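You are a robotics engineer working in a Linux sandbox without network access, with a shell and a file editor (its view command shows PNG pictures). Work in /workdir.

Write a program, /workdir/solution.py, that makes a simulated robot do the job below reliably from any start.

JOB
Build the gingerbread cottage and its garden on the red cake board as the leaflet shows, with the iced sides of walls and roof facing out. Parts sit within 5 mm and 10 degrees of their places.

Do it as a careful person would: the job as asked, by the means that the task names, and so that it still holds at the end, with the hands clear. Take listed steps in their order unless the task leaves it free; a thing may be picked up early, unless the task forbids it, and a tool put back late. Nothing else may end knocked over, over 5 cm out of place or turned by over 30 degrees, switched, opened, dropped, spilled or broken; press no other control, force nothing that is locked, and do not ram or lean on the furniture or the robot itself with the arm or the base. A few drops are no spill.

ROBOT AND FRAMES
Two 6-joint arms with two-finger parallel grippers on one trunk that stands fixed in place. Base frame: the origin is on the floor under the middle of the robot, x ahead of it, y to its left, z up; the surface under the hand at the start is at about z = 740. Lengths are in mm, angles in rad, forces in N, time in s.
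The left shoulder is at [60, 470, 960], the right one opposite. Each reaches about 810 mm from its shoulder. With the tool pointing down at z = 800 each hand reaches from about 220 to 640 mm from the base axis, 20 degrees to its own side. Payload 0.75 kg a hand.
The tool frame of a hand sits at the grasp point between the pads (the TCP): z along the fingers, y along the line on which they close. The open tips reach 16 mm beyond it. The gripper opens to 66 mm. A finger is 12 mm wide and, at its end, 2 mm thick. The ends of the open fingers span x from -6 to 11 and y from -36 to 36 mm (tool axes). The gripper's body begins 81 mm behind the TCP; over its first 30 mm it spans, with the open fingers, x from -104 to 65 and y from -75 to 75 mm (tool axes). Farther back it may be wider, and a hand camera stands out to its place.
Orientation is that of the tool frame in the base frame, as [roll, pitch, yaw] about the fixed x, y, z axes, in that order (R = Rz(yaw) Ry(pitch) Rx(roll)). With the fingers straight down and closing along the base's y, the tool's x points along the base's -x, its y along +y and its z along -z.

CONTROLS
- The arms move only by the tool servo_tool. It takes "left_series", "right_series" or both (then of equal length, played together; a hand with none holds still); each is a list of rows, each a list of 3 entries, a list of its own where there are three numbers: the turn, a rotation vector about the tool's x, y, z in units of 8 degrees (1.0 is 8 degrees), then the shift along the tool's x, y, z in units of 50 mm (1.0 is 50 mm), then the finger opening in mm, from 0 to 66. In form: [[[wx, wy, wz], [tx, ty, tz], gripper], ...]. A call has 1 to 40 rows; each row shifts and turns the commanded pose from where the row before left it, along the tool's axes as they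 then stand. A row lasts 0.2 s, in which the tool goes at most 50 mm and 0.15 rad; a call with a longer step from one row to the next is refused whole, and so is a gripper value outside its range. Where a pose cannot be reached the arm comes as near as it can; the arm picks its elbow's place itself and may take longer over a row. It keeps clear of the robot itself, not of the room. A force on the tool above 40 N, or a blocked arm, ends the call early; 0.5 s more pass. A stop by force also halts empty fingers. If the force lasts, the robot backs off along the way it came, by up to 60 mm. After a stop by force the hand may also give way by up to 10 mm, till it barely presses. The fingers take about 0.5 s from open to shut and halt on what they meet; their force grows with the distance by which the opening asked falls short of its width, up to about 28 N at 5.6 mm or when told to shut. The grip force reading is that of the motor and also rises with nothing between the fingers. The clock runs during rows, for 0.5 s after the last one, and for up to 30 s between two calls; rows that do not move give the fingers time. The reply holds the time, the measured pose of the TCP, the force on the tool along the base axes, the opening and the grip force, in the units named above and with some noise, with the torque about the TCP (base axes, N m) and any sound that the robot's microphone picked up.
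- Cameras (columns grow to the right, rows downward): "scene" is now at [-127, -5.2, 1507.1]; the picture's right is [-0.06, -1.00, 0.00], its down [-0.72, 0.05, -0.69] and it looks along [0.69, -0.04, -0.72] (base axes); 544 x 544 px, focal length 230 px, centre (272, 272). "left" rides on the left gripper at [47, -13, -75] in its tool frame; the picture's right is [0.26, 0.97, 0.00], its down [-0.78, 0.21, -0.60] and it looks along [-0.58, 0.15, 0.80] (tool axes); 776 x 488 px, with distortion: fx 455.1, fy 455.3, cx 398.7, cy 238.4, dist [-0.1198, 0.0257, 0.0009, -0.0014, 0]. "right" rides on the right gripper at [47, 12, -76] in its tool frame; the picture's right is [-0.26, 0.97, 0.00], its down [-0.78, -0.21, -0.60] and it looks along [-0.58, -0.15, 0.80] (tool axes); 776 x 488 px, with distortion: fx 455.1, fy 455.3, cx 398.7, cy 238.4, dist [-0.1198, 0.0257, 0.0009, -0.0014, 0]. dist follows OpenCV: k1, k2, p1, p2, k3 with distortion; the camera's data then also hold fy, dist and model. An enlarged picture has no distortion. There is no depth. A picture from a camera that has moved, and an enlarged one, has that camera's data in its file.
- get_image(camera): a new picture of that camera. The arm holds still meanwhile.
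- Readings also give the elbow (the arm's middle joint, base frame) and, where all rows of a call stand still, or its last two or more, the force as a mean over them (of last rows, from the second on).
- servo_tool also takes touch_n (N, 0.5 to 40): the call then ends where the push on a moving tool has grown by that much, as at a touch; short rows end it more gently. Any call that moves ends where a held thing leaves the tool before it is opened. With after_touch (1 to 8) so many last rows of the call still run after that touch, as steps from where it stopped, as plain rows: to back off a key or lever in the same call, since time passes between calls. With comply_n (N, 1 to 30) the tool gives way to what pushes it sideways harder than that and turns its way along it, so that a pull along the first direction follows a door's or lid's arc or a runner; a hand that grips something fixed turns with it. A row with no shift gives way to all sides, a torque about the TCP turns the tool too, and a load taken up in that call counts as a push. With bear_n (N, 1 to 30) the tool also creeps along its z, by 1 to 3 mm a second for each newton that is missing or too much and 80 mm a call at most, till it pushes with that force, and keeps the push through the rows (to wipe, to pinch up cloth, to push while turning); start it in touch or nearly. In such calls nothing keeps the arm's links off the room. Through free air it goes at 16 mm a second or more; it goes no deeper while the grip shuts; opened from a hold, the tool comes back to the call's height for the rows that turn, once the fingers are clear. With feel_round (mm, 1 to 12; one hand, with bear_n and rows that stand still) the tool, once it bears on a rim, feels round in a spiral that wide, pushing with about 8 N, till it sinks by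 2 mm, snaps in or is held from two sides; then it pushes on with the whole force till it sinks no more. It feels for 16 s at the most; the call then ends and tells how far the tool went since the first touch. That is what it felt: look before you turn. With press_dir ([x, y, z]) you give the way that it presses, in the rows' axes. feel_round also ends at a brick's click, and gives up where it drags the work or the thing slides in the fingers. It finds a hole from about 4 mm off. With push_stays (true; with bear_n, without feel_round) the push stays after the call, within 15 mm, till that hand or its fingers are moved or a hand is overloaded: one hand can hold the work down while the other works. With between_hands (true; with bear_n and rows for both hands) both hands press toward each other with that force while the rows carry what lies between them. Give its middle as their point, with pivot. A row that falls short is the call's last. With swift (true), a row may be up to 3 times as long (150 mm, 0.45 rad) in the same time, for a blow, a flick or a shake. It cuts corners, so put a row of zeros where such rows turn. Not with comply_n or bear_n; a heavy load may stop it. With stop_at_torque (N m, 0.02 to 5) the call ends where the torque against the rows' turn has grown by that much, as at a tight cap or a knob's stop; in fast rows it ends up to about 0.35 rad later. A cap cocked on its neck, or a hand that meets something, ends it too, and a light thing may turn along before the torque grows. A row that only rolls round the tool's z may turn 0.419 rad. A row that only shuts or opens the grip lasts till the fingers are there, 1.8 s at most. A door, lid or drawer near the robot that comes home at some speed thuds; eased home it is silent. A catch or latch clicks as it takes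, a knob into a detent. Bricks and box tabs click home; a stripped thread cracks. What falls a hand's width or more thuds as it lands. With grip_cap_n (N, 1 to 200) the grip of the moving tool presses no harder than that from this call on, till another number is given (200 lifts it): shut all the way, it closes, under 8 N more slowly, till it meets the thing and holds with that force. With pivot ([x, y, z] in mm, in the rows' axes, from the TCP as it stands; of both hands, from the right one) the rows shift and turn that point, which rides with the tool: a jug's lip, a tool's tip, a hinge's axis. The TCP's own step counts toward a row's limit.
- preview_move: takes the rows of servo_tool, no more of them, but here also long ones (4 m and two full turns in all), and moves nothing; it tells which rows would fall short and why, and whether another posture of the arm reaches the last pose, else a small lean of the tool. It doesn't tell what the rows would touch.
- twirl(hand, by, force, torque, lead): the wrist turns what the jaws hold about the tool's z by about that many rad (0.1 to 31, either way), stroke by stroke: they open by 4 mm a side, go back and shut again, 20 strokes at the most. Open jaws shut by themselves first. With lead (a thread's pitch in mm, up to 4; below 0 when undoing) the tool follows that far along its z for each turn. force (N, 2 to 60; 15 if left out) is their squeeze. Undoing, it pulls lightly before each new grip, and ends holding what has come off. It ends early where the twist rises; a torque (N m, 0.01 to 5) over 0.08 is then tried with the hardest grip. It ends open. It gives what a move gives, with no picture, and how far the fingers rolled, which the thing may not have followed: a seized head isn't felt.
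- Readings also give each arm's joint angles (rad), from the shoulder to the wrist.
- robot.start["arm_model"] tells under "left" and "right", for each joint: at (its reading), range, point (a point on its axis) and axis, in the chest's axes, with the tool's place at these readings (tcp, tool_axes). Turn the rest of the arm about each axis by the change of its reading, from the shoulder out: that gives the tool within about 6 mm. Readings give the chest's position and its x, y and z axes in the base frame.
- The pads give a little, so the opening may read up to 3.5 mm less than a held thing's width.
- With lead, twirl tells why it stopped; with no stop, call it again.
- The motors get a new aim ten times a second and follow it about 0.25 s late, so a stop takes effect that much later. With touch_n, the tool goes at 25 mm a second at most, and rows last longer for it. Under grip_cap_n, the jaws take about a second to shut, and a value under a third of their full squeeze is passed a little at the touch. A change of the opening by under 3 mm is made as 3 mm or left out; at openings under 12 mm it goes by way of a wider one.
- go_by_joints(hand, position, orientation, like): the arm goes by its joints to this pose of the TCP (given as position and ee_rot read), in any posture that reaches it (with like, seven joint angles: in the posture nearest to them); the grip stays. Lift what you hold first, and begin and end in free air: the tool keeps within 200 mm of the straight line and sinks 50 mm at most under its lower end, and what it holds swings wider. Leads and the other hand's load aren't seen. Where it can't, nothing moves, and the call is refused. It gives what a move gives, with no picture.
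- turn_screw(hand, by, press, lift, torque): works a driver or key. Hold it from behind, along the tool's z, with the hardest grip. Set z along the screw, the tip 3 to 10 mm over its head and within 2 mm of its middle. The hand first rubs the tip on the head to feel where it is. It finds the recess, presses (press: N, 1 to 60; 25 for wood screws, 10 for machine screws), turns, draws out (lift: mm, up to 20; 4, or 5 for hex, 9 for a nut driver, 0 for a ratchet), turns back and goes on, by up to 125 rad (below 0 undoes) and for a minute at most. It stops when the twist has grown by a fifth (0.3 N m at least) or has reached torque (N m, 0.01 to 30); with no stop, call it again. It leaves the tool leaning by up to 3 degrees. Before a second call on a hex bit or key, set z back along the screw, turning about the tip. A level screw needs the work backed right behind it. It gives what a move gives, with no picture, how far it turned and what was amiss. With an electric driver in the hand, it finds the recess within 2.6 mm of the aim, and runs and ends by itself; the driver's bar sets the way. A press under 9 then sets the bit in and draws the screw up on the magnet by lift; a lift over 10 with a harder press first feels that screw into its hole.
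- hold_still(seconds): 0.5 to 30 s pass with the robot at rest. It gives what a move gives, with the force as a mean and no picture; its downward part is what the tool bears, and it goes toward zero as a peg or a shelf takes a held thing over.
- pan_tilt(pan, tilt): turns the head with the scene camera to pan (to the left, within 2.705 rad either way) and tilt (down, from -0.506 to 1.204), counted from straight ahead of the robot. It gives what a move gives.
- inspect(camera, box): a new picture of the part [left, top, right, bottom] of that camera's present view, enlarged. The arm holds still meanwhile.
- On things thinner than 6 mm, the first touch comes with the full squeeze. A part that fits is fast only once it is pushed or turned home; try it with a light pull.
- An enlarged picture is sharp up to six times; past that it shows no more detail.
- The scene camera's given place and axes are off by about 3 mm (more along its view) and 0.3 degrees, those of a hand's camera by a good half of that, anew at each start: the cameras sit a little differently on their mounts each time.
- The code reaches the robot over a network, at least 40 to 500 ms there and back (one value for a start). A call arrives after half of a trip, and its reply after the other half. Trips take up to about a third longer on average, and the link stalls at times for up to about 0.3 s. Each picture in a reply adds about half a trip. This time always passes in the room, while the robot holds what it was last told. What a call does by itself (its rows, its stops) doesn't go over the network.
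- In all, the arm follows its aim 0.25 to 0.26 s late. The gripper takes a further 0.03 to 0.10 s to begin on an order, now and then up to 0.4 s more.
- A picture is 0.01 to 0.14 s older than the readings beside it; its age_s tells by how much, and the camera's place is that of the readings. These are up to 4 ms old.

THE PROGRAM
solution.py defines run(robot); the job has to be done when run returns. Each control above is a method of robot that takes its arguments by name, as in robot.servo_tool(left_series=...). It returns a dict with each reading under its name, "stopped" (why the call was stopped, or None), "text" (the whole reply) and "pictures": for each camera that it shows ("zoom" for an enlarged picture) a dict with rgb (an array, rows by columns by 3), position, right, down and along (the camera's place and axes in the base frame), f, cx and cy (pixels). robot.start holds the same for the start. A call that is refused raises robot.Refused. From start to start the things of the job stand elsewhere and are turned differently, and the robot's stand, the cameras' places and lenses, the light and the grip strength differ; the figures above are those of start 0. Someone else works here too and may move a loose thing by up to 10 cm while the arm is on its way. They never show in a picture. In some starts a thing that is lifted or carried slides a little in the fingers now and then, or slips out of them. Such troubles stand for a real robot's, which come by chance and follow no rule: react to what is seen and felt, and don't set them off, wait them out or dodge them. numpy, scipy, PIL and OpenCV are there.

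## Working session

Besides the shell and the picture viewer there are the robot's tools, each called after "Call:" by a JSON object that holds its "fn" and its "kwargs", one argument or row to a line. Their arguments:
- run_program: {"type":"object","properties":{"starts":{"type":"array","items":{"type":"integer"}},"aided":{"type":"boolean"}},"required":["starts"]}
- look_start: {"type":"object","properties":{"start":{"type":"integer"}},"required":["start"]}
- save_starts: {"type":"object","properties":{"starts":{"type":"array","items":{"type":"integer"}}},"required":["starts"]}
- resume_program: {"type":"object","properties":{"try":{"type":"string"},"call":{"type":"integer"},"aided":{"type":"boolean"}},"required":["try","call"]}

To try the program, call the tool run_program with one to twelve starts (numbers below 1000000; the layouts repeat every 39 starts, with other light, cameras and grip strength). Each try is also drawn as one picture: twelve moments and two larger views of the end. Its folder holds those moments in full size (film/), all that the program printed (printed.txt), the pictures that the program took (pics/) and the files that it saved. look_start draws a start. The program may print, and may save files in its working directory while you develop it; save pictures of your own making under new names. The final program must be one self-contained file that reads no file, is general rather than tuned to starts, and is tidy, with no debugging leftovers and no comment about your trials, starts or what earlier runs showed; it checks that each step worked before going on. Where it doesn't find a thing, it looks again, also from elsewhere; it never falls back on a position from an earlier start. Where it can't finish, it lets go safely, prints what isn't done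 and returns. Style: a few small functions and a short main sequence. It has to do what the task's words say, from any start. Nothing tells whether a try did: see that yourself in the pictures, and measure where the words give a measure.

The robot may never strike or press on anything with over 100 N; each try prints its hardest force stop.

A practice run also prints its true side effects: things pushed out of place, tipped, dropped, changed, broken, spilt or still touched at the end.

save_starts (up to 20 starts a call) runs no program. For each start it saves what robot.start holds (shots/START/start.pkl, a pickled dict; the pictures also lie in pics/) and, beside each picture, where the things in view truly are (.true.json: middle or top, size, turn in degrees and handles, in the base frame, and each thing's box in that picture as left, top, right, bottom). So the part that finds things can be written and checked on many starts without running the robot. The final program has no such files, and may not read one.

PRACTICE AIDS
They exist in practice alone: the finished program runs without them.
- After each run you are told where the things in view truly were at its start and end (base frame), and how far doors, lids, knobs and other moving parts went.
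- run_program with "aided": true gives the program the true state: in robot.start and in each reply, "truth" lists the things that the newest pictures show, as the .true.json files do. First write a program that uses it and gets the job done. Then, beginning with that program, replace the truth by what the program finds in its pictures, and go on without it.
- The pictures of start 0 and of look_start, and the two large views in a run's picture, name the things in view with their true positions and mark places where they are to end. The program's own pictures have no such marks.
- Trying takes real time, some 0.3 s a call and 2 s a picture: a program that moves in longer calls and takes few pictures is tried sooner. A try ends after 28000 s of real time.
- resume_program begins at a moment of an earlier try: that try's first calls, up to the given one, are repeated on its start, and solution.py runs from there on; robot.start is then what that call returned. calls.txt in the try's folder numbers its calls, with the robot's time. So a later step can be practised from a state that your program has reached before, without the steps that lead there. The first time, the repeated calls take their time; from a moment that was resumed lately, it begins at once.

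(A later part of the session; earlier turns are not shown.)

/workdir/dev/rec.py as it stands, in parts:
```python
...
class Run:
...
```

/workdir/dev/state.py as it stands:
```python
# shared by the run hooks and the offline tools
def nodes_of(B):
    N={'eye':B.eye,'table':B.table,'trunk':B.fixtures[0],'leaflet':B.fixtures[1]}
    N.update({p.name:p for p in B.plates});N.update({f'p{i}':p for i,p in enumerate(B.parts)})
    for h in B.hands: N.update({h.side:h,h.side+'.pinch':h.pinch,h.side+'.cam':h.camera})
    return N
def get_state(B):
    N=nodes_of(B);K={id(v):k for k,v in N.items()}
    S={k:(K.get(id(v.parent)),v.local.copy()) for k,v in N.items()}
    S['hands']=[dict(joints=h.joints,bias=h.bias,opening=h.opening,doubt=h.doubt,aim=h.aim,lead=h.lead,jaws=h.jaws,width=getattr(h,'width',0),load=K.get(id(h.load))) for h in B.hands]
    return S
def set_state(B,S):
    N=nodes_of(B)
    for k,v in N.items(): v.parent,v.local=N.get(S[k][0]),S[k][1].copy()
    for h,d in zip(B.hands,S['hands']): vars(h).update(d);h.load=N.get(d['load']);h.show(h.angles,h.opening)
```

Call:
{"fn": "run_program", "kwargs": {
  "starts": [28,21,17],
  "aided": true
}}

```text
start 28: the program ran to its end; ended at 508 s after 399 calls; force stops 0; side effects: none; picture: runs/012_start28/film.png
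truly, at the start (base frame, mm): gingerbread side wall middle [290.0, 280.0, 785.0], turned -90.0 degrees; gingerbread side wall middle [344.0, 280.0, 785.0], turned -90.0 degrees; gingerbread door gable middle [506.0, 280.0, 807.0], turned -90.0 degrees; gingerbread window gable middle [560.0, 280.0, 807.0], turned -90.0 degrees; sugar door middle [315.0, 390.0, 773.0], turned 0.0 degrees; gingerbread roof panel middle [398.0, 280.0, 798.0], turned -90.0 degrees; gingerbread roof panel middle [452.0, 280.0, 798.0], turned -90.0 degrees; gingerbread chimney middle [390.0, 390.0, 771.0], turned -90.0 degrees; tree cookie middle [495.0, -200.0, 788.0], turned -90.0 degrees; tree cookie middle [495.0, -275.0, 788.0], turned -90.0 degrees; tree cookie middle [495.0, -350.0, 788.0], turned -90.0 degrees; lollipop middle [278.0, -155.0, 747.0], turned 148.0 degrees; lollipop middle [533.0, -302.0, 759.0], turned -165.0 degrees; gingerbread fence middle [365.0, -225.0, 770.0], turned -90.0 degrees; gingerbread fence middle [365.0, -325.0, 770.0], turned -90.0 degrees; gumdrop middle [463.0, -165.0, 762.0], turned 53.0 degrees
truly, at the end (base frame, mm): gingerbread side wall middle [481.0, 59.0, 785.0], turned -180.0 degrees; gingerbread side wall middle [481.0, -30.0, 785.0], turned 1.0 degrees; gingerbread door gable middle [435.0, 14.0, 807.0], turned -90.0 degrees; gingerbread window gable middle [526.0, 15.0, 807.0], turned 90.0 degrees; sugar door middle [332.0, 110.0, 773.0], turned 91.0 degrees; gingerbread roof panel middle [398.0, 280.0, 798.0], turned -90.0 degrees; gingerbread roof panel middle [452.0, 280.0, 798.0], turned -90.0 degrees; gingerbread chimney middle [390.0, 390.0, 771.0], turned -90.0 degrees; tree cookie middle [495.0, -200.0, 788.0], turned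 -90.0 degrees; tree cookie middle [495.0, -275.0, 788.0], turned -90.0 degrees; tree cookie middle [495.0, -350.0, 788.0], turned -90.0 degrees; lollipop middle [278.0, -155.0, 747.0], turned 148.0 degrees; gingerbread fence middle [365.0, -225.0, 770.0], turned -90.0 degrees; gingerbread fence middle [365.0, -325.0, 770.0], turned -90.0 degrees; gumdrop middle [463.0, -165.0, 762.0], turned 53.0 degrees; gumdrop middle [405.0, -307.0, 762.0], turned 117.0 degrees
Trying again: the side wall has caught on its way in.
Trying again: the door is not where it was thought to be.
Trying again: the door is not where it was thought to be.
Trying again: the door is not where it was thought to be.
Trying again: the door is not where it was thought to be.
Trying again: the door is not where it was thought to be.
Trying again: the door is not where it was thought to be.
Trying again: the door is not where it was thought to be.
Trying again: the door is not where it was thought to be.
Trying again: the door is not where it was thought to be.
Trying again: the door is not where it was thought to be.
Not done: the door.

start 21: the program ran to its end; ended at 585 s after 420 calls; force stops 0; side effects: none; picture: runs/012_start21/film.png
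truly, at the start (base frame, mm): gingerbread side wall middle [294.0, 338.0, 785.0], turned -94.0 degrees; gingerbread side wall middle [348.0, 334.0, 785.0], turned -94.0 degrees; gingerbread door gable middle [509.0, 324.0, 807.0], turned -94.0 degrees; gingerbread window gable middle [563.0, 320.0, 807.0], turned -94.0 degrees; sugar door middle [326.0, 446.0, 773.0], turned -4.0 degrees; gingerbread roof panel middle [402.0, 331.0, 798.0], turned -94.0 degrees; gingerbread roof panel middle [456.0, 327.0, 798.0], turned -94.0 degrees; gingerbread chimney middle [379.0, 446.0, 771.0], turned 176.0 degrees; tree cookie middle [495.0, -150.0, 788.0], turned -90.0 degrees; tree cookie middle [495.0, -225.0, 788.0], turned -90.0 degrees; tree cookie middle [495.0, -300.0, 788.0], turned -90.0 degrees; lollipop middle [452.0, -164.0, 759.0], turned 31.0 degrees; lollipop middle [528.0, -215.0, 759.0], turned 155.0 degrees; gingerbread fence middle [365.0, -175.0, 770.0], turned -90.0 degrees; gingerbread fence middle [365.0, -275.0, 770.0], turned -90.0 degrees; gumdrop middle [260.0, -88.0, 749.0], turned -131.0 degrees
truly, at the end (base frame, mm): gingerbread side wall middle [479.0, 109.0, 785.0], turned -179.0 degrees; gingerbread side wall middle [480.0, 20.0, 785.0], turned 1.0 degrees; gingerbread door gable middle [435.0, 64.0, 807.0], turned -90.0 degrees; gingerbread window gable middle [526.0, 65.0, 807.0], turned 91.0 degrees; sugar door middle [411.0, 45.0, 773.0], turned 180.0 degrees; gingerbread roof panel middle [480.0, 102.0, 834.0], turned -179.0 degrees; gingerbread roof panel middle [488.0, 439.0, 763.0], turned -115.0 degrees; gingerbread chimney middle [379.0, 446.0, 771.0], turned 176.0 degrees; tree cookie middle [495.0, -150.0, 788.0],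 turned -90.0 degrees; tree cookie middle [495.0, -225.0, 788.0], turned -90.0 degrees; tree cookie middle [495.0, -300.0, 788.0], turned -90.0 degrees; lollipop middle [452.0, -164.0, 759.0], turned 31.0 degrees; lollipop middle [528.0, -215.0, 759.0], turned 155.0 degrees; gingerbread fence middle [365.0, -175.0, 770.0], turned -90.0 degrees; gingerbread fence middle [365.0, -275.0, 770.0], turned -90.0 degrees; gumdrop middle [260.0, -88.0, 749.0], turned -131.0 degrees
Trying again: the roof panel has caught on its way in.
Trying again: stopped in row 21 (left hand): the held thing left the tool; the commanded pose is now the measured one.
Trying again: the roof panel is not where it was thought to be.
Trying again: the roof panel is not where it was thought to be.
Trying again: the roof panel is not where it was thought to be.
Trying again: the roof panel is not where it was thought to be.
Trying again: the roof panel is not where it was thought to be.
Trying again: the roof panel is not where it was thought to be.
Trying again: the roof panel is not where it was thought to be.
Trying again: the roof panel is not where it was thought to be.
Trying again: the roof panel is not where it was thought to be.
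Trying again: the roof panel is not where it was thought to be.
Not done: the roof panel.

start 17: the program ran to its end; ended at 169 s after 112 calls; force stops 0; side effects: none; picture: runs/012_start17/film.png
truly, at the start (base frame, mm): gingerbread side wall middle [293.0, 184.0, 785.0], turned -93.0 degrees; gingerbread side wall middle [347.0, 182.0, 785.0], turned -93.0 degrees; gingerbread door gable middle [508.0, 174.0, 807.0], turned -93.0 degrees; gingerbread window gable middle [562.0, 171.0, 807.0], turned -93.0 degrees; sugar door middle [323.0, 293.0, 773.0], turned -3.0 degrees; gingerbread roof panel middle [401.0, 179.0, 798.0], turned -93.0 degrees; gingerbread roof panel middle [455.0, 176.0, 798.0], turned -93.0 degrees; gingerbread chimney middle [398.0, 289.0, 771.0], turned -93.0 degrees; tree cookie middle [495.0, -300.0, 788.0], turned -90.0 degrees; tree cookie middle [495.0, -375.0, 788.0], turned -90.0 degrees; tree cookie middle [495.0, -450.0, 788.0], turned -90.0 degrees; lollipop middle [363.0, -261.0, 757.0], turned 60.0 degrees; lollipop middle [537.0, -360.0, 759.0], turned 4.0 degrees; gingerbread fence middle [365.0, -325.0, 770.0], turned -90.0 degrees; gingerbread fence middle [365.0, -425.0, 770.0], turned -90.0 degrees; gumdrop middle [393.0, -339.0, 762.0], turned 148.0 degrees
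truly, at the end (base frame, mm): gingerbread side wall middle [480.0, -41.0, 785.0], turned 180.0 degrees; gingerbread side wall middle [347.0, 176.0, 791.0], turned -92.0 degrees; gingerbread door gable middle [508.0, 174.0, 807.0], turned -93.0 degrees; gingerbread window gable middle [562.0, 171.0, 807.0], turned -93.0 degrees; sugar door middle [323.0, 293.0, 773.0], turned -3.0 degrees; gingerbread roof panel middle [401.0, 179.0, 798.0], turned -93.0 degrees; gingerbread roof panel middle [455.0, 176.0, 798.0], turned -93.0 degrees; gingerbread chimney middle [398.0, 289.0, 771.0], turned -93.0 degrees; tree cookie middle [495.0, -300.0, 788.0], turned -90.0 degrees; tree cookie middle [495.0, -375.0, 788.0], turned -90.0 degrees; tree cookie middle [495.0, -450.0, 788.0], turned -90.0 degrees; lollipop middle [363.0, -261.0, 757.0], turned 60.0 degrees; lollipop middle [537.0, -360.0, 759.0], turned 4.0 degrees; gingerbread fence middle [365.0, -325.0, 770.0], turned -90.0 degrees; gingerbread fence middle [365.0, -425.0, 770.0], turned -90.0 degrees; gumdrop middle [393.0, -339.0, 762.0], turned 148.0 degrees
Trying again: stopped in row 9 (left hand): the held thing left the tool; the commanded pose is now the measured one.
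Trying again: the side wall is not where it was thought to be.
Trying again: the side wall is not where it was thought to be.
Trying again: the side wall is not where it was thought to be.
Trying again: the side wall is not where it was thought to be.
Trying again: the side wall is not where it was thought to be.
Trying again: the side wall is not where it was thought to be.
Trying again: the side wall is not where it was thought to be.
Trying again: the side wall is not where it was thought to be.
Trying again: the side wall is not where it was thought to be.
Trying again: the side wall is not where it was thought to be.
Trying again: the side wall is not where it was thought to be.
Not done: the side wall.
```

```bash
cd /workdir; grep -B14 -A3 -m1 '!!' runs/012_start17/dev.log | cut -c1-250; echo; grep -B16 -A3 -m1 '!!' runs/012_start21/dev.log | cut -c1-250; grep -h '=====\|plan\|END' runs/012_start21/dev.log | cut -c1-150
```

```text
[65 100s] ===== 0 side wall True 75s [-0.3 -1.2 -0.2 -1.4  0.  -0.5]
[66 100s]    fit side wall sup 0.85 agr 0.72 w1 cpu 0.1 moved [ 0.  -0.1  0.   0.1 -0.1  0.2]  est-true [-3.9  1.6 -0.1] tilt 0
[66 100s] plan side wall left cost 4.5 pad [27.3  0.  57.1] w 6 -> pad [-8.4  0.  57.1]  cpu 1.6
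[67 111s]    travel right to [ 300. -470. 1010.] z [ -0.  -0. -10.] left [ 0.6  3.2  2.5  1.2 -1.1  0.8] q [-0. -4. 21.  0. 14. -0.] bias [ 1.1 -0.2  0.3 -1.4 -0.7  0.5] cpu 0.5
[67 111s] pick_up side wall
[69 122s]    travel left to [340.4 120.  865.4] z [ 0.  5. -9.] left [ 4.4  3.8 -2.1  0.1 -0.3  0.5] q [10.  7. 12. -3. 16. -6.] bias [ 0.7  0.4 -0.9 -2.4  1.7  0.3] cpu 0.3
[71 122s]    fit side wall sup 0.62 agr 0.72 0.65 w1 cpu 0.2 moved [ 0.5  0.2 -0.7  0.  -0.1 -0.1] left [2.6 3.7 1.3 0.9 0.6 0. ] est-true [-3.4  1.9 -0.7] tilt 0
[72 125s]    steer left [ -5.8   9.3 -28.4  -1.   -0.4  -0.6] left [ 1.  -3.4  3.1 -0.3 -0.3 -0.3] calls 1
[75 129s]    home left left [ 0.1 -0.5 -0.5  0.7 -0.5 -0.4] calls 4
[77 129s]    fit side wall sup 0.65 agr 0.71 0.66 w1 cpu 0.2 moved [-0.2  0.   0.4 -0.3  0.  -0.2] left [-0.3  0.9 -0.3 -0.   0.1 -0. ] est-true [-3.5  1.9 -0.3] tilt 0
[78 132s]    steer left [  0.6  11.  -17.5  -1.    0.4   0.2] left [-0.3 -1.5  0.7 -0.1 -0.4 -0.2] calls 1
[82 136s]    home left left [ 0.3 -0.4  0.8 -0.4  0.3 -0.1] calls 5
[84 136s]    fit side wall sup 0.69 agr 0.69 0.58 w1 cpu 0.2 moved [ 0.   0.1 -0.1  0.2 -0.1  0.1] left [-0.1  0.   0.  -0.1 -0.   0.1] est-true [-3.5  1.9 -0.4] tilt 0
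[85 139s]    shut left 4.3
[86 142s] !! ['stopped in row 9 (left hand): the held thing left the tool; the commanded pose is now the measured one']
[86 142s] SETBACK pick_up stopped in row 9 (left hand): the held thing left the tool; the commanded pose is now the measured one
[86 142s] SETBACK stopped in row 9 (left hand): the held thing left the tool; the commanded pose is now the measured one
[88 142s]    fit side wall sup 0.57 agr 0.67 0.55 w3 cpu 0.6 moved [ -1.5  -5.5 -33.5  -5.7   2.1  -0.1] left [-0.2 -0.2 -1.   0.3 -0.2 -0.1] left.pinch [-17.2  -0.5  24.7   1.8  -6.1   0.9] est-true [-4.9  1.2  2.4] tilt 6

[382 534s] plan roof panel left cost 3.3 pad [-60.    0.   67.3] w 6   cpu 1.4
[383 542s]    travel right to [ 300. -470. 1010.] z [ -0.  -0. -10.] left [ 3.2  2.   1.   0.9 -0.2  1. ] q [-0. -4. 21. -0. 14. -1.] bias [-0.1 -1.1  1.9  1.8 -1.9  1.7] cpu 0.2
[383 542s] pick_up roof panel
[384 550s]    travel left to [459.7 449.7 850.1] z [-0. -9. -5.] left [ -5.7 -10.5   4.2  -0.8   0.8   0.4] q [-4.  6. 17. 10. 15.  6.] bias [ 1.6 -0.9  2.1 -2.3 -1.8  3.1] cpu 0.5
[386 550s]    fit roof panel sup 0.76 agr 0.73 0.62 w1 cpu 0.2 moved [ 0.3  0.2 -0.2  0.1 -0.   0. ] left [-1.7  7.2  0.3  1.3 -2.4 -0.6] est-true [-3.2  3.5 -0.4] tilt 0
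[387 553s]    steer left [  6.1 -25.  -21.2  -0.4   1.6   0.3] left [ 0.3  0.6 -1.3 -0.1  0.2  0. ] calls 1
[388 554s]    home left left [ 0.4 -0.3 -0.7 -0.4  0.2  0. ] calls 2
[390 554s]    fit roof panel sup 0.74 agr 0.77 0.63 w1 cpu 0.2 moved [ 0.2  0.2 -0.2  0.4 -0.3  0.5] left [-0.3  1.6 -0.3 -0.3 -0.3  0.1] est-true [-3.   3.7 -0.6] tilt 0
[391 557s]    steer left [ -1.6 -20.3  -9.6   1.1  -0.2   0.3] left [-0.2  0.1  1.8 -0.5 -0.1  0. ] calls 1
[392 558s]    home left left [-0.1  0.  -0.5  0.3 -0.2 -0.2] calls 2
[394 558s]    fit roof panel sup 0.72 agr 0.76 0.62 w1 cpu 0.2 moved [ 0.2  0.1 -0.4  0.1 -0.1  0.1] left [ 0.1 -0.5 -0.5 -0.   0.3  0.1] est-true [-2.8  3.8 -0.9] tilt 0
[395 562s]    shut left 5.0
[396 565s]    steer left [ 0.  0. 45. -0. -0.  0.] left [-0.1  0.5 -1.6  0.3  0.1  0.2] calls 1
[398 565s]    fit roof panel sup 0.82 agr 0.70 0.67 w1 cpu 0.2 moved [ 0.4 -0.4  3.  -0.9  0.2 -0.4] left [ 0.5  0.2  1.   0.1 -0.   0.2] left.pinch [ 1.1 -0.4 -0.4 -0.6  1.   0.2] est-true [-3.4  2.4  0.1] tilt 0
[398 565s] plan roof panel left cost 0.2 pad [-60.3  -0.4  66.2] w 6   cpu 0.0
[398 565s] ease_in roof panel left site
[399 571s] !! ['stopped in row 21 (left hand): the held thing left the tool; the commanded pose is now the measured one']
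[399 571s] SETBACK ease_in stopped in row 21 (left hand): the held thing left the tool; the commanded pose is now the measured one
[399 571s] SETBACK stopped in row 21 (left hand): the held thing left the tool; the commanded pose is now the measured one
[401 571s]    fit roof panel sup 0.11 agr 0.42 0.67 w1 cpu 0.5 moved [ 1.  -3.4 -1.8 -0.5  1.   0.1] left [ 2.9 -2.5  0.2 -0.7  0.2  0.5] left.pinch [ 1.  -0.1  1.8 -0.3  0.7  0.4] est-true [ 56.6 -47.3 129.4] tilt 0
[15 26s] plan side wall left cost 0.5 pad [-8.4  0.  52.2] w 6   cpu 1.7
[33 52s] plan side wall left cost 0.0 pad [-9.4  0.  52.6] w 6   cpu 0.0
[60 88s] ===== 0 side wall True 62s [-0.1 -1.1 -1.2 -1.3  0.3  0.2]
[61 88s] plan side wall left cost 0.6 pad [-8.4  0.  52.2] w 6   cpu 1.6
[76 115s] plan side wall left cost 0.0 pad [-7.9  0.2 51.4] w 6   cpu 0.0
[109 155s] ===== 1 side wall True 68s [-0.3 -0.4 -0.3 -0.5 -0.1 -0.2]
[110 155s] plan door gable left cost 0.7 pad [-9.4  0.  83.3] w 6   cpu 2.0
[130 190s] plan door gable left cost 0.0 pad [-9.   0.2 82.3] w 6   cpu 0.0
[170 236s] ===== 2 door gable True 80s [ 1.  -0.9  0.2 -0.1  0.3 -0.2]
[171 236s] plan window gable left cost 1.0 pad [-9.4  0.  83.3] w 6   cpu 1.7
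[191 270s] plan window gable left cost 0.2 pad [-9.6  0.7 82.9] w 6   cpu 0.0
[228 322s] ===== 3 window gable True 87s [-0.9 -0.5  0.1 -0.  -0.2  0.2]
[229 322s] plan door left cost 1.9 pad [ 7.2 -0.  28.3] w 6   cpu 1.3
[249 354s] plan door left cost 0.3 pad [-6.9  0.6 26.1] w 6   cpu 0.0
[302 420s] ===== 4 door True 98s [ 0.6  1.   0.   4.9 -2.6  0.4]
[303 420s] plan roof panel left cost 3.2 pad [60.   0.  67.3] w 6   cpu 1.0
[322 457s] plan roof panel left cost 0.3 pad [58.2 -0.7 66. ] w 6   cpu 0.0
[354 500s] plan roof panel left cost 0.5 pad [56.9 -1.1 66.3] w 6   cpu 0.0
[381 534s] ===== 5 roof panel True 113s [-0.   0.6 -2.2 -0.3 -0.1  0.9]
[382 534s] plan roof panel left cost 3.3 pad [-60.    0.   67.3] w 6   cpu 1.4
[398 565s] plan roof panel left cost 0.2 pad [-60.3  -0.4  66.2] w 6   cpu 0.0
[419 571s] ===== 6 roof panel False 38s [-38.6 368.4  61.1 -87.5  43.9 127. ]
[420 585s] END cpu 81.427416248
```

View /workdir/runs/012_start21/film.png

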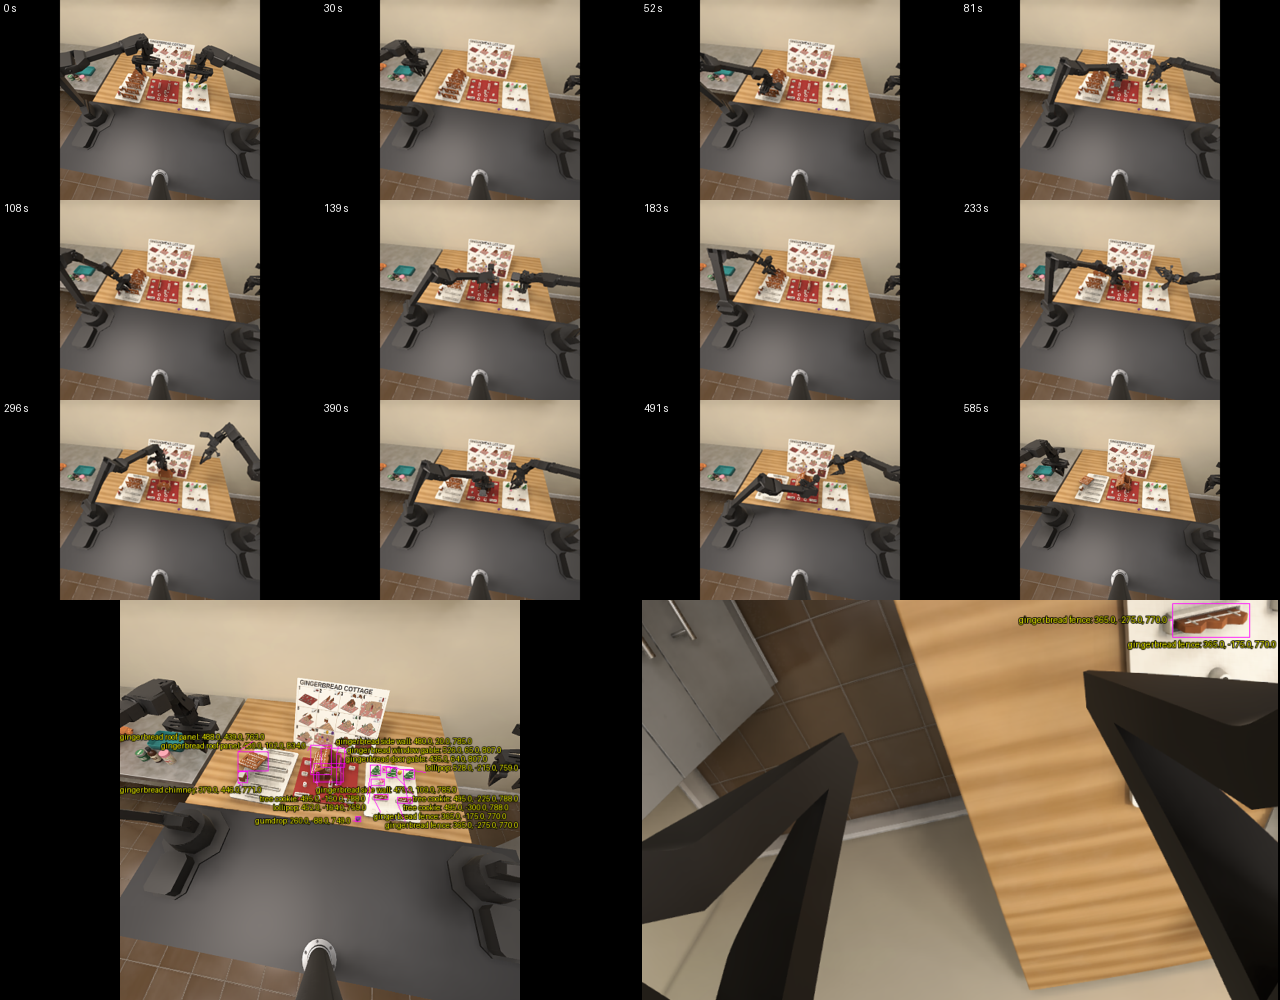

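```bash
cd /workdir && cat > tmp/t7.py <<'E'
import sys;sys.path.insert(0,'/workdir/dev')
from rec import *
for run,ns in(('012_start21',(395,396,399)),('012_start17',(85,86))):
    R=Run(run)
    for c in R.recs:
        if c['kind']=='call' and c['n'] in ns: print(c['n'],{k[5:]:v for k,v in c['r'].items() if k.startswith('left') and 'elbow' not in k})
    for r in R.fits:
        if r['n']>ns[-1]: print([t for t in r['truth'] if t['tilt']>4 and ('roof' in t['name'] or 'wall' in t['name'])]);break
E
python tmp/t7.py; python dev/rec.py 012_start21 raw 4 0.55 398 401; cp tmp/a.png tmp/b.png; grep -A60 'plan door left' runs/012_start28/dev.log | cut -c1-230 | head -60 | grep -v 'steer\|home'
```

```text
395 {'position': [471.7, 402.0, 830.0], 'ee_rot': [-3.07, -1.093, -1.665], 'ft_force': [-1.1, -0.4, -0.6], 'mean force': [-0.47, 0.34, -0.16], 'ft_torque': [-0.07, -0.03, -0.06], 'opening': 5.0, 'grip_force': 18.8, 'joint angles': [-0.258, 0.691, 0.0, 1.761, 1.065, 1.367, 0.637], "joints allow a turn about the tool's z of": [3.665, -2.269]}
396 {'position': [470.7, 402.4, 874.7], 'ee_rot': [-3.07, -1.087, -1.667], 'ft_force': [3.9, 0.6, -4.3], 'ft_torque': [0.08, -0.1, 0.08], 'opening': 5.0, 'grip_force': 17.9, 'joint angles': [-0.258, 0.581, 0.0, 1.77, 1.044, 1.415, 0.728], "joints allow a turn about the tool's z of": [3.665, -2.269]}
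399 {'position': [440.0, 391.5, 978.8], 'ee_rot': [3.11, 0.15, -2.866], 'ft_force': [-1.7, -0.7, 0.0], 'ft_torque': [-0.02, 0.04, 0.1], 'opening': 0.0, 'grip_force': 0.1, 'joint angles': [0.257, 0.054, 0.0, 1.787, -0.11, 1.19, 0.569], "joints allow a turn about the tool's z of": [3.491, -2.443]}
[{'name': 'gingerbread roof panel', 'centre': [480.0, 102.0, 834.0], 'size': [130.0, 6.0, 92.0], 'yaw': -179.0, 'tilt': 50, 'foot_top_z': [802.0, 866.0]}, {'name': 'gingerbread roof panel', 'centre': [488.0, 439.0, 763.0], 'size': [130.0, 6.0, 92.0], 'yaw': -115.0, 'tilt': 85, 'foot_top_z': [740.0, 786.0]}]
85 {'position': [338.0, 141.4, 813.9], 'ee_rot': [-3.131, -0.459, 1.543], 'ft_force': [-1.2, 1.0, 0.9], 'mean force': [-1.3, 1.8, 0.16], 'ft_torque': [0.03, -0.02, 0.04], 'opening': 4.3, 'grip_force': 16.9, 'joint angles': [0.984, 0.723, 0.0, 1.384, -0.253, 1.431, -0.529], "joints allow a turn about the tool's z of": [2.443, -3.491]}
86 {'position': [337.7, 141.4, 854.8], 'ee_rot': [-3.131, -0.458, 1.543], 'ft_force': [-0.9, 0.9, -2.5], 'ft_torque': [-0.1, -0.08, 0.0], 'opening': 0.0, 'grip_force': 25.2, 'joint angles': [0.984, 0.653, 0.0, 1.36, -0.25, 1.52, -0.552], "joints allow a turn about the tool's z of": [2.443, -3.491]}
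[{'name': 'gingerbread side wall', 'centre': [347.0, 176.0, 791.0], 'size': [130.0, 6.0, 66.0], 'yaw': -92.0, 'tilt': 6, 'foot_top_z': [752.0, 830.0]}]
[276 354s] plan door left cost 1.9 pad [ 7.2 -0.  28.3] w 6   cpu 1.5
[277 363s]    travel right to [ 300. -470. 1010.] z [ -0.  -0. -10.] left [-3.8  1.  -1.6  1.5 -0.5  0.8] q [-0. -4. 21. -0. 14.  0.] bias [-0.1 -0.9  2.1  1.8 -1.5 -3.7] cpu 0.3
[277 363s] pick_up door
[279 372s]    travel left to [339.2 392.  844.7] z [ -3.  -0. -10.] left [ 3.6 -2.9  1.5 -0.5 -0.8 -0.2] q [ 2.  2. 21.  1. 11.  2.] bias [ 1.3 -0.6  0.8 -3.6 -0.4  2.8] cpu 0.2
[281 372s]    fit door sup 0.68 agr 0.70 0.80 w1 cpu 0.2 moved [ 0.3  0.4  0.5  2.7 -1.6  0. ] left [-0.2 -1.5  1.7 -0.9  0.5  0.4] est-true [-2.5  1.2  0.8] tilt 0
[288 379s]    fit door sup 0.70 agr 0.68 0.62 w1 cpu 0.2 moved [-1.  -1.   1.  -1.1 -0.4 -0.1] left [-0.1 -0.5 -0.2 -0.4  0.4 -0.1] est-true [-3.5  0.2  1.8] tilt 0
[292 382s]    fit door sup 0.58 agr 0.68 0.54 w1 cpu 0.2 moved [ 0.3  0.1 -0.3  0.1  0.3  0.7] left [-0.6 -0.6  0.3 -0.5  0.2  0.4] est-true [-3.2  0.3  1.4] tilt 0
[293 385s]    shut left 5.0
[296 387s]    fit door sup 0.58 agr 0.67 0.72 w1 cpu 0.2 moved [ 3.2  3.2 -2.2  1.4  1.8 -0.3] left [ 2.4  2.5 -3.2  0.6 -0.5 -0.8] left.pinch [-0.7  0.3 -1.  -0.7  2.3 -0.7] est-true [-0.8  1.9 -1.2] tilt 2
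[296 387s] plan door left cost 0.4 pad [-6.3  0.3 27.5] w 6   cpu 0.0
[296 387s] ease_in door left site
[298 399s]    travel left to [398.5  -3.  832.2] z [  2.   0. -10.] left [ 3.4  3.5 -3.5  1.1 -0.6  1.1] q [ 10.   9.   9.  -2.  12. -21.] bias [ 0.5  0.1  0.3 -2.3 -0.1  0.8] cpu 0.9
[300 407s]    travel right to [ 477.1 -145.6  975.8] z [ 2.  9. -4.] left [-7.2  5.3  2.7 -0.1  0.4  1.7] q [ 4.  3. 18. 15.  9. 17.] bias [-0.1 -0.9  2.1  1.8 -1.5 -3.7] cpu 0.2
[303 407s]    fit door sup 0.45 agr 0.86 0.54 0.40 w3 cpu 1.1 moved [-0.7 -1.5 -4.2  1.9  1.3  0.5] right [4.8 1.3 2.6 0.2 0.4 0. ] left [-1.  -2.6 -1.   1.2 -1.6  1.4] left.pinch [-0.6 -0.2  3.2  0.5 -2.8  1.3] est-true [-1.3  0.
[303 407s]       misfit h 33.0 max 33.3 aside 5.6
[311 415s]    fit door sup 0.49 agr 0.87 0.54 0.39 w3 cpu 1.1 moved [-0.8  0.5  0.5  2.  -0.3  1.8] right [-1.7 -0.3  1.1 -0.  -0.2 -0.1] left [-1.2  0.4 -0.1 -0.1 -0.9  0.4] left.pinch [ 0.3  0.4 -0.4  2.4 -0.6 -0.9] est-true [-2
[311 415s]       misfit h 23.6 max 23.7 aside 1.7
[316 419s]    fit door sup 0.38 agr 0.83 0.53 0.36 w1 cpu 1.1 moved [ 0.3  0.4  0.3 -0.1  0.5  0.3] right [ 0.2 -0.2 -0.3  0.   0.  -0. ] left [ 0.4  0.3 -0.1 -0.2  0.   0.3] left.pinch [ 0.1 -0.1 -0.4  0.  -0.5  0. ] est-true [-2
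[316 419s]       misfit h 18.6 max 18.6 aside 0.5
[320 423s]    fit door sup 0.30 agr 0.80 0.51 0.35 w4 cpu 1.1 moved [ 0.2  2.2 -1.7  2.6 -0.6  1.2] right [ 0.9  0.5 -0.1  0.   0.   0. ] left [ 0.7  0.8 -3.3  0.3 -0.  -0.3] left.pinch [-0.1 -0.8 -1.6  2.7  0.6 -0.8] est-true [-1
[320 423s] SETBACK ease_in the door is not where it was thought to be
[320 423s] SETBACK the door is not where it was thought to be
[322 423s]    fit door sup 0.25 agr 0.81 0.35 w1 cpu 0.7 moved [ 0.1  0.1 -2.3  0.3 -0.1 -0.3] left [ 0.1  0.2 -3.   0.   0.1 -0. ] left.pinch [ 0.1  0.1 -0.7  0.2  0.2  0.3] est-true [-1.5  1.5  3.1] tilt 1
[322 423s] SETBACK the door is not where it was thought to be
[324 423s]    fit door sup 0.24 agr 0.81 0.33 w1 cpu 0.7 moved [-0.3 -0.1 -0.1  0.1  0.3 -0.1] left [-0.3 -0.1 -0.1 -0.   0.   0. ] left.pinch [ 0.   0.   0.   0.1 -0.3  0.2] est-true [-2.8  1.4  3. ] tilt 1
[324 423s] SETBACK the door is not where it was thought to be
[326 423s]    fit door sup 0.30 agr 0.81 0.35 w4 cpu 0.7 moved [-0.4  0.6  8.3 -2.8 -3.4  0. ] left [-0.2 -0.1 -0.  -0.  -0.1 -0. ] left.pinch [ 1.5 -0.8 -7.8 -2.7  3.4 -0.7] est-true [-3.3  2.  11.3] tilt 1
[326 423s] SETBACK the door is not where it was thought to be
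[328 423s]    fit door sup 0.30 agr 0.82 0.34 w1 cpu 0.7 moved [ 0.4  0.1  0.7 -0.1 -2.1  0. ] left [-0.1 -0.   0.1  0.   0.  -0. ] left.pinch [ 0.3 -0.1 -0.3 -0.1  2.1  0. ] est-true [-2.9  2.1 12. ] tilt 1
[328 423s] SETBACK the door is not where it was thought to be
[330 423s]    fit door sup 0.30 agr 0.82 0.34 w1 cpu 0.7 moved [ 0.1  0.1  0.3 -0.1 -1.3  0.1] left [ 0.  0.  0. -0.  0.  0.] left.pinch [-0.  -0.1 -0.1 -0.1  1.3 -0.1] est-true [-2.8  2.2 12.3] tilt 1
[330 423s] SETBACK the door is not where it was thought to be
[332 423s]    fit door sup 0.29 agr 0.84 0.34 w1 cpu 0.7 moved [ 0.2 -0.   0.2  0.1 -0.8 -0. ] left [-0. -0. -0. -0.  0. -0.] left.pinch [ 0.1 -0.  -0.1  0.1  0.8  0.1] est-true [-2.6  2.2 12.5] tilt 1
[332 423s] SETBACK the door is not where it was thought to be
[334 423s]    fit door sup 0.28 agr 0.83 0.34 w1 cpu 0.7 moved [ 0.   0.1  0.2  0.1 -1.  -0. ] left [-0.   0.1  0.2  0.   0.   0. ] left.pinch [-0.1 -0.   0.1  0.   1.   0.1] est-true [-2.6  2.2 12.7] tilt 1
[334 423s] SETBACK the door is not where it was thought to be
[336 423s]    fit door sup 0.28 agr 0.85 0.33 w1 cpu 0.7 moved [ 0.3  0.1 -0.  -0.  -0.5  0.1] left [ 0.3  0.1 -0.1 -0.  -0.   0. ] left.pinch [-0.  -0.  -0.  -0.   0.5 -0. ] est-true [-2.2  2.3 12.6] tilt 1
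[336 423s] SETBACK the door is not where it was thought to be
[338 423s]    fit door sup 0.27 agr 0.86 0.35 w1 cpu 0.7 moved [-0.1 -0.1  0.   0.  -0.8  0. ] left [-0.2 -0.1 -0.   0.   0.   0. ] left.pinch [-0.   0.   0.1  0.1  0.8  0. ] est-true [-2.4  2.2 12.7] tilt 1
[338 423s] SETBACK the door is not where it was thought to be
[340 423s]    fit door sup 0.31 agr 0.83 0.35 w1 cpu 0.7 moved [ 0.2 -0.  -0.1  0.  -0.3 -0. ] left [ 0.   0.   0.1 -0.   0.   0. ] left.pinch [0.  0.  0.2 0.  0.4 0. ] est-true [-2.2  2.2 12.6] tilt 2
[340 423s] plan door left cost 0.3 pad [-7.4 -1.5 19.6] w 6  STOPOVER cpu 3.2
[341 443s]    travel right to [ 300. -470. 1010.] z [ -0.  -0. -10.] left [ 3.7  2.2 -1.1  1.2 -0.4 -0.2] q [-0. -4. 21.  0. 14.  0.] bias [-0.2 -0.5  0.8  1.1 -1.2 -2.2] cpu 0.2
[341 443s] ease_in door left site
[343 458s]    travel left to [329.2 124.3 824.8] z [ -0.  -1. -10.] left [-1.1  0.4  1.4 -0.5  0.2  0.1] q [ 8.  4. 18.  2.  9. 22.] bias [ 1.6  1.3 -0.2 -5.5 -0.1  4.7] cpu 1.8
[344 463s]    travel right to [ 404.4  -46.  1021.1] z [-5.  8. -2.] left [-7.1 -0.5 -0.  -1.2 -0.3  1.4] q [ 5.  7. 12. 13. 16.  9.] bias [-0.2 -0.5  0.8  1.1 -1.2 -2.2] cpu 0.2
[347 463s]    fit door sup 0.64 agr 0.60 0.56 0.63 w1 cpu 0.3 moved [-2.8 -0.9 -3.4  5.4  1.3 -2.7] right [-0.6 -0.2  0.  -0.3 -0.3  0.4] left [-1.1 -3.5  6.5 -0.7 -0.1  0.2] left.pinch [-3.   0.9  9.1 -1.8 -6.1  2.4] est-true [-2
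[347 463s]       misfit h 40.0 max 41.0 aside 4.5
```

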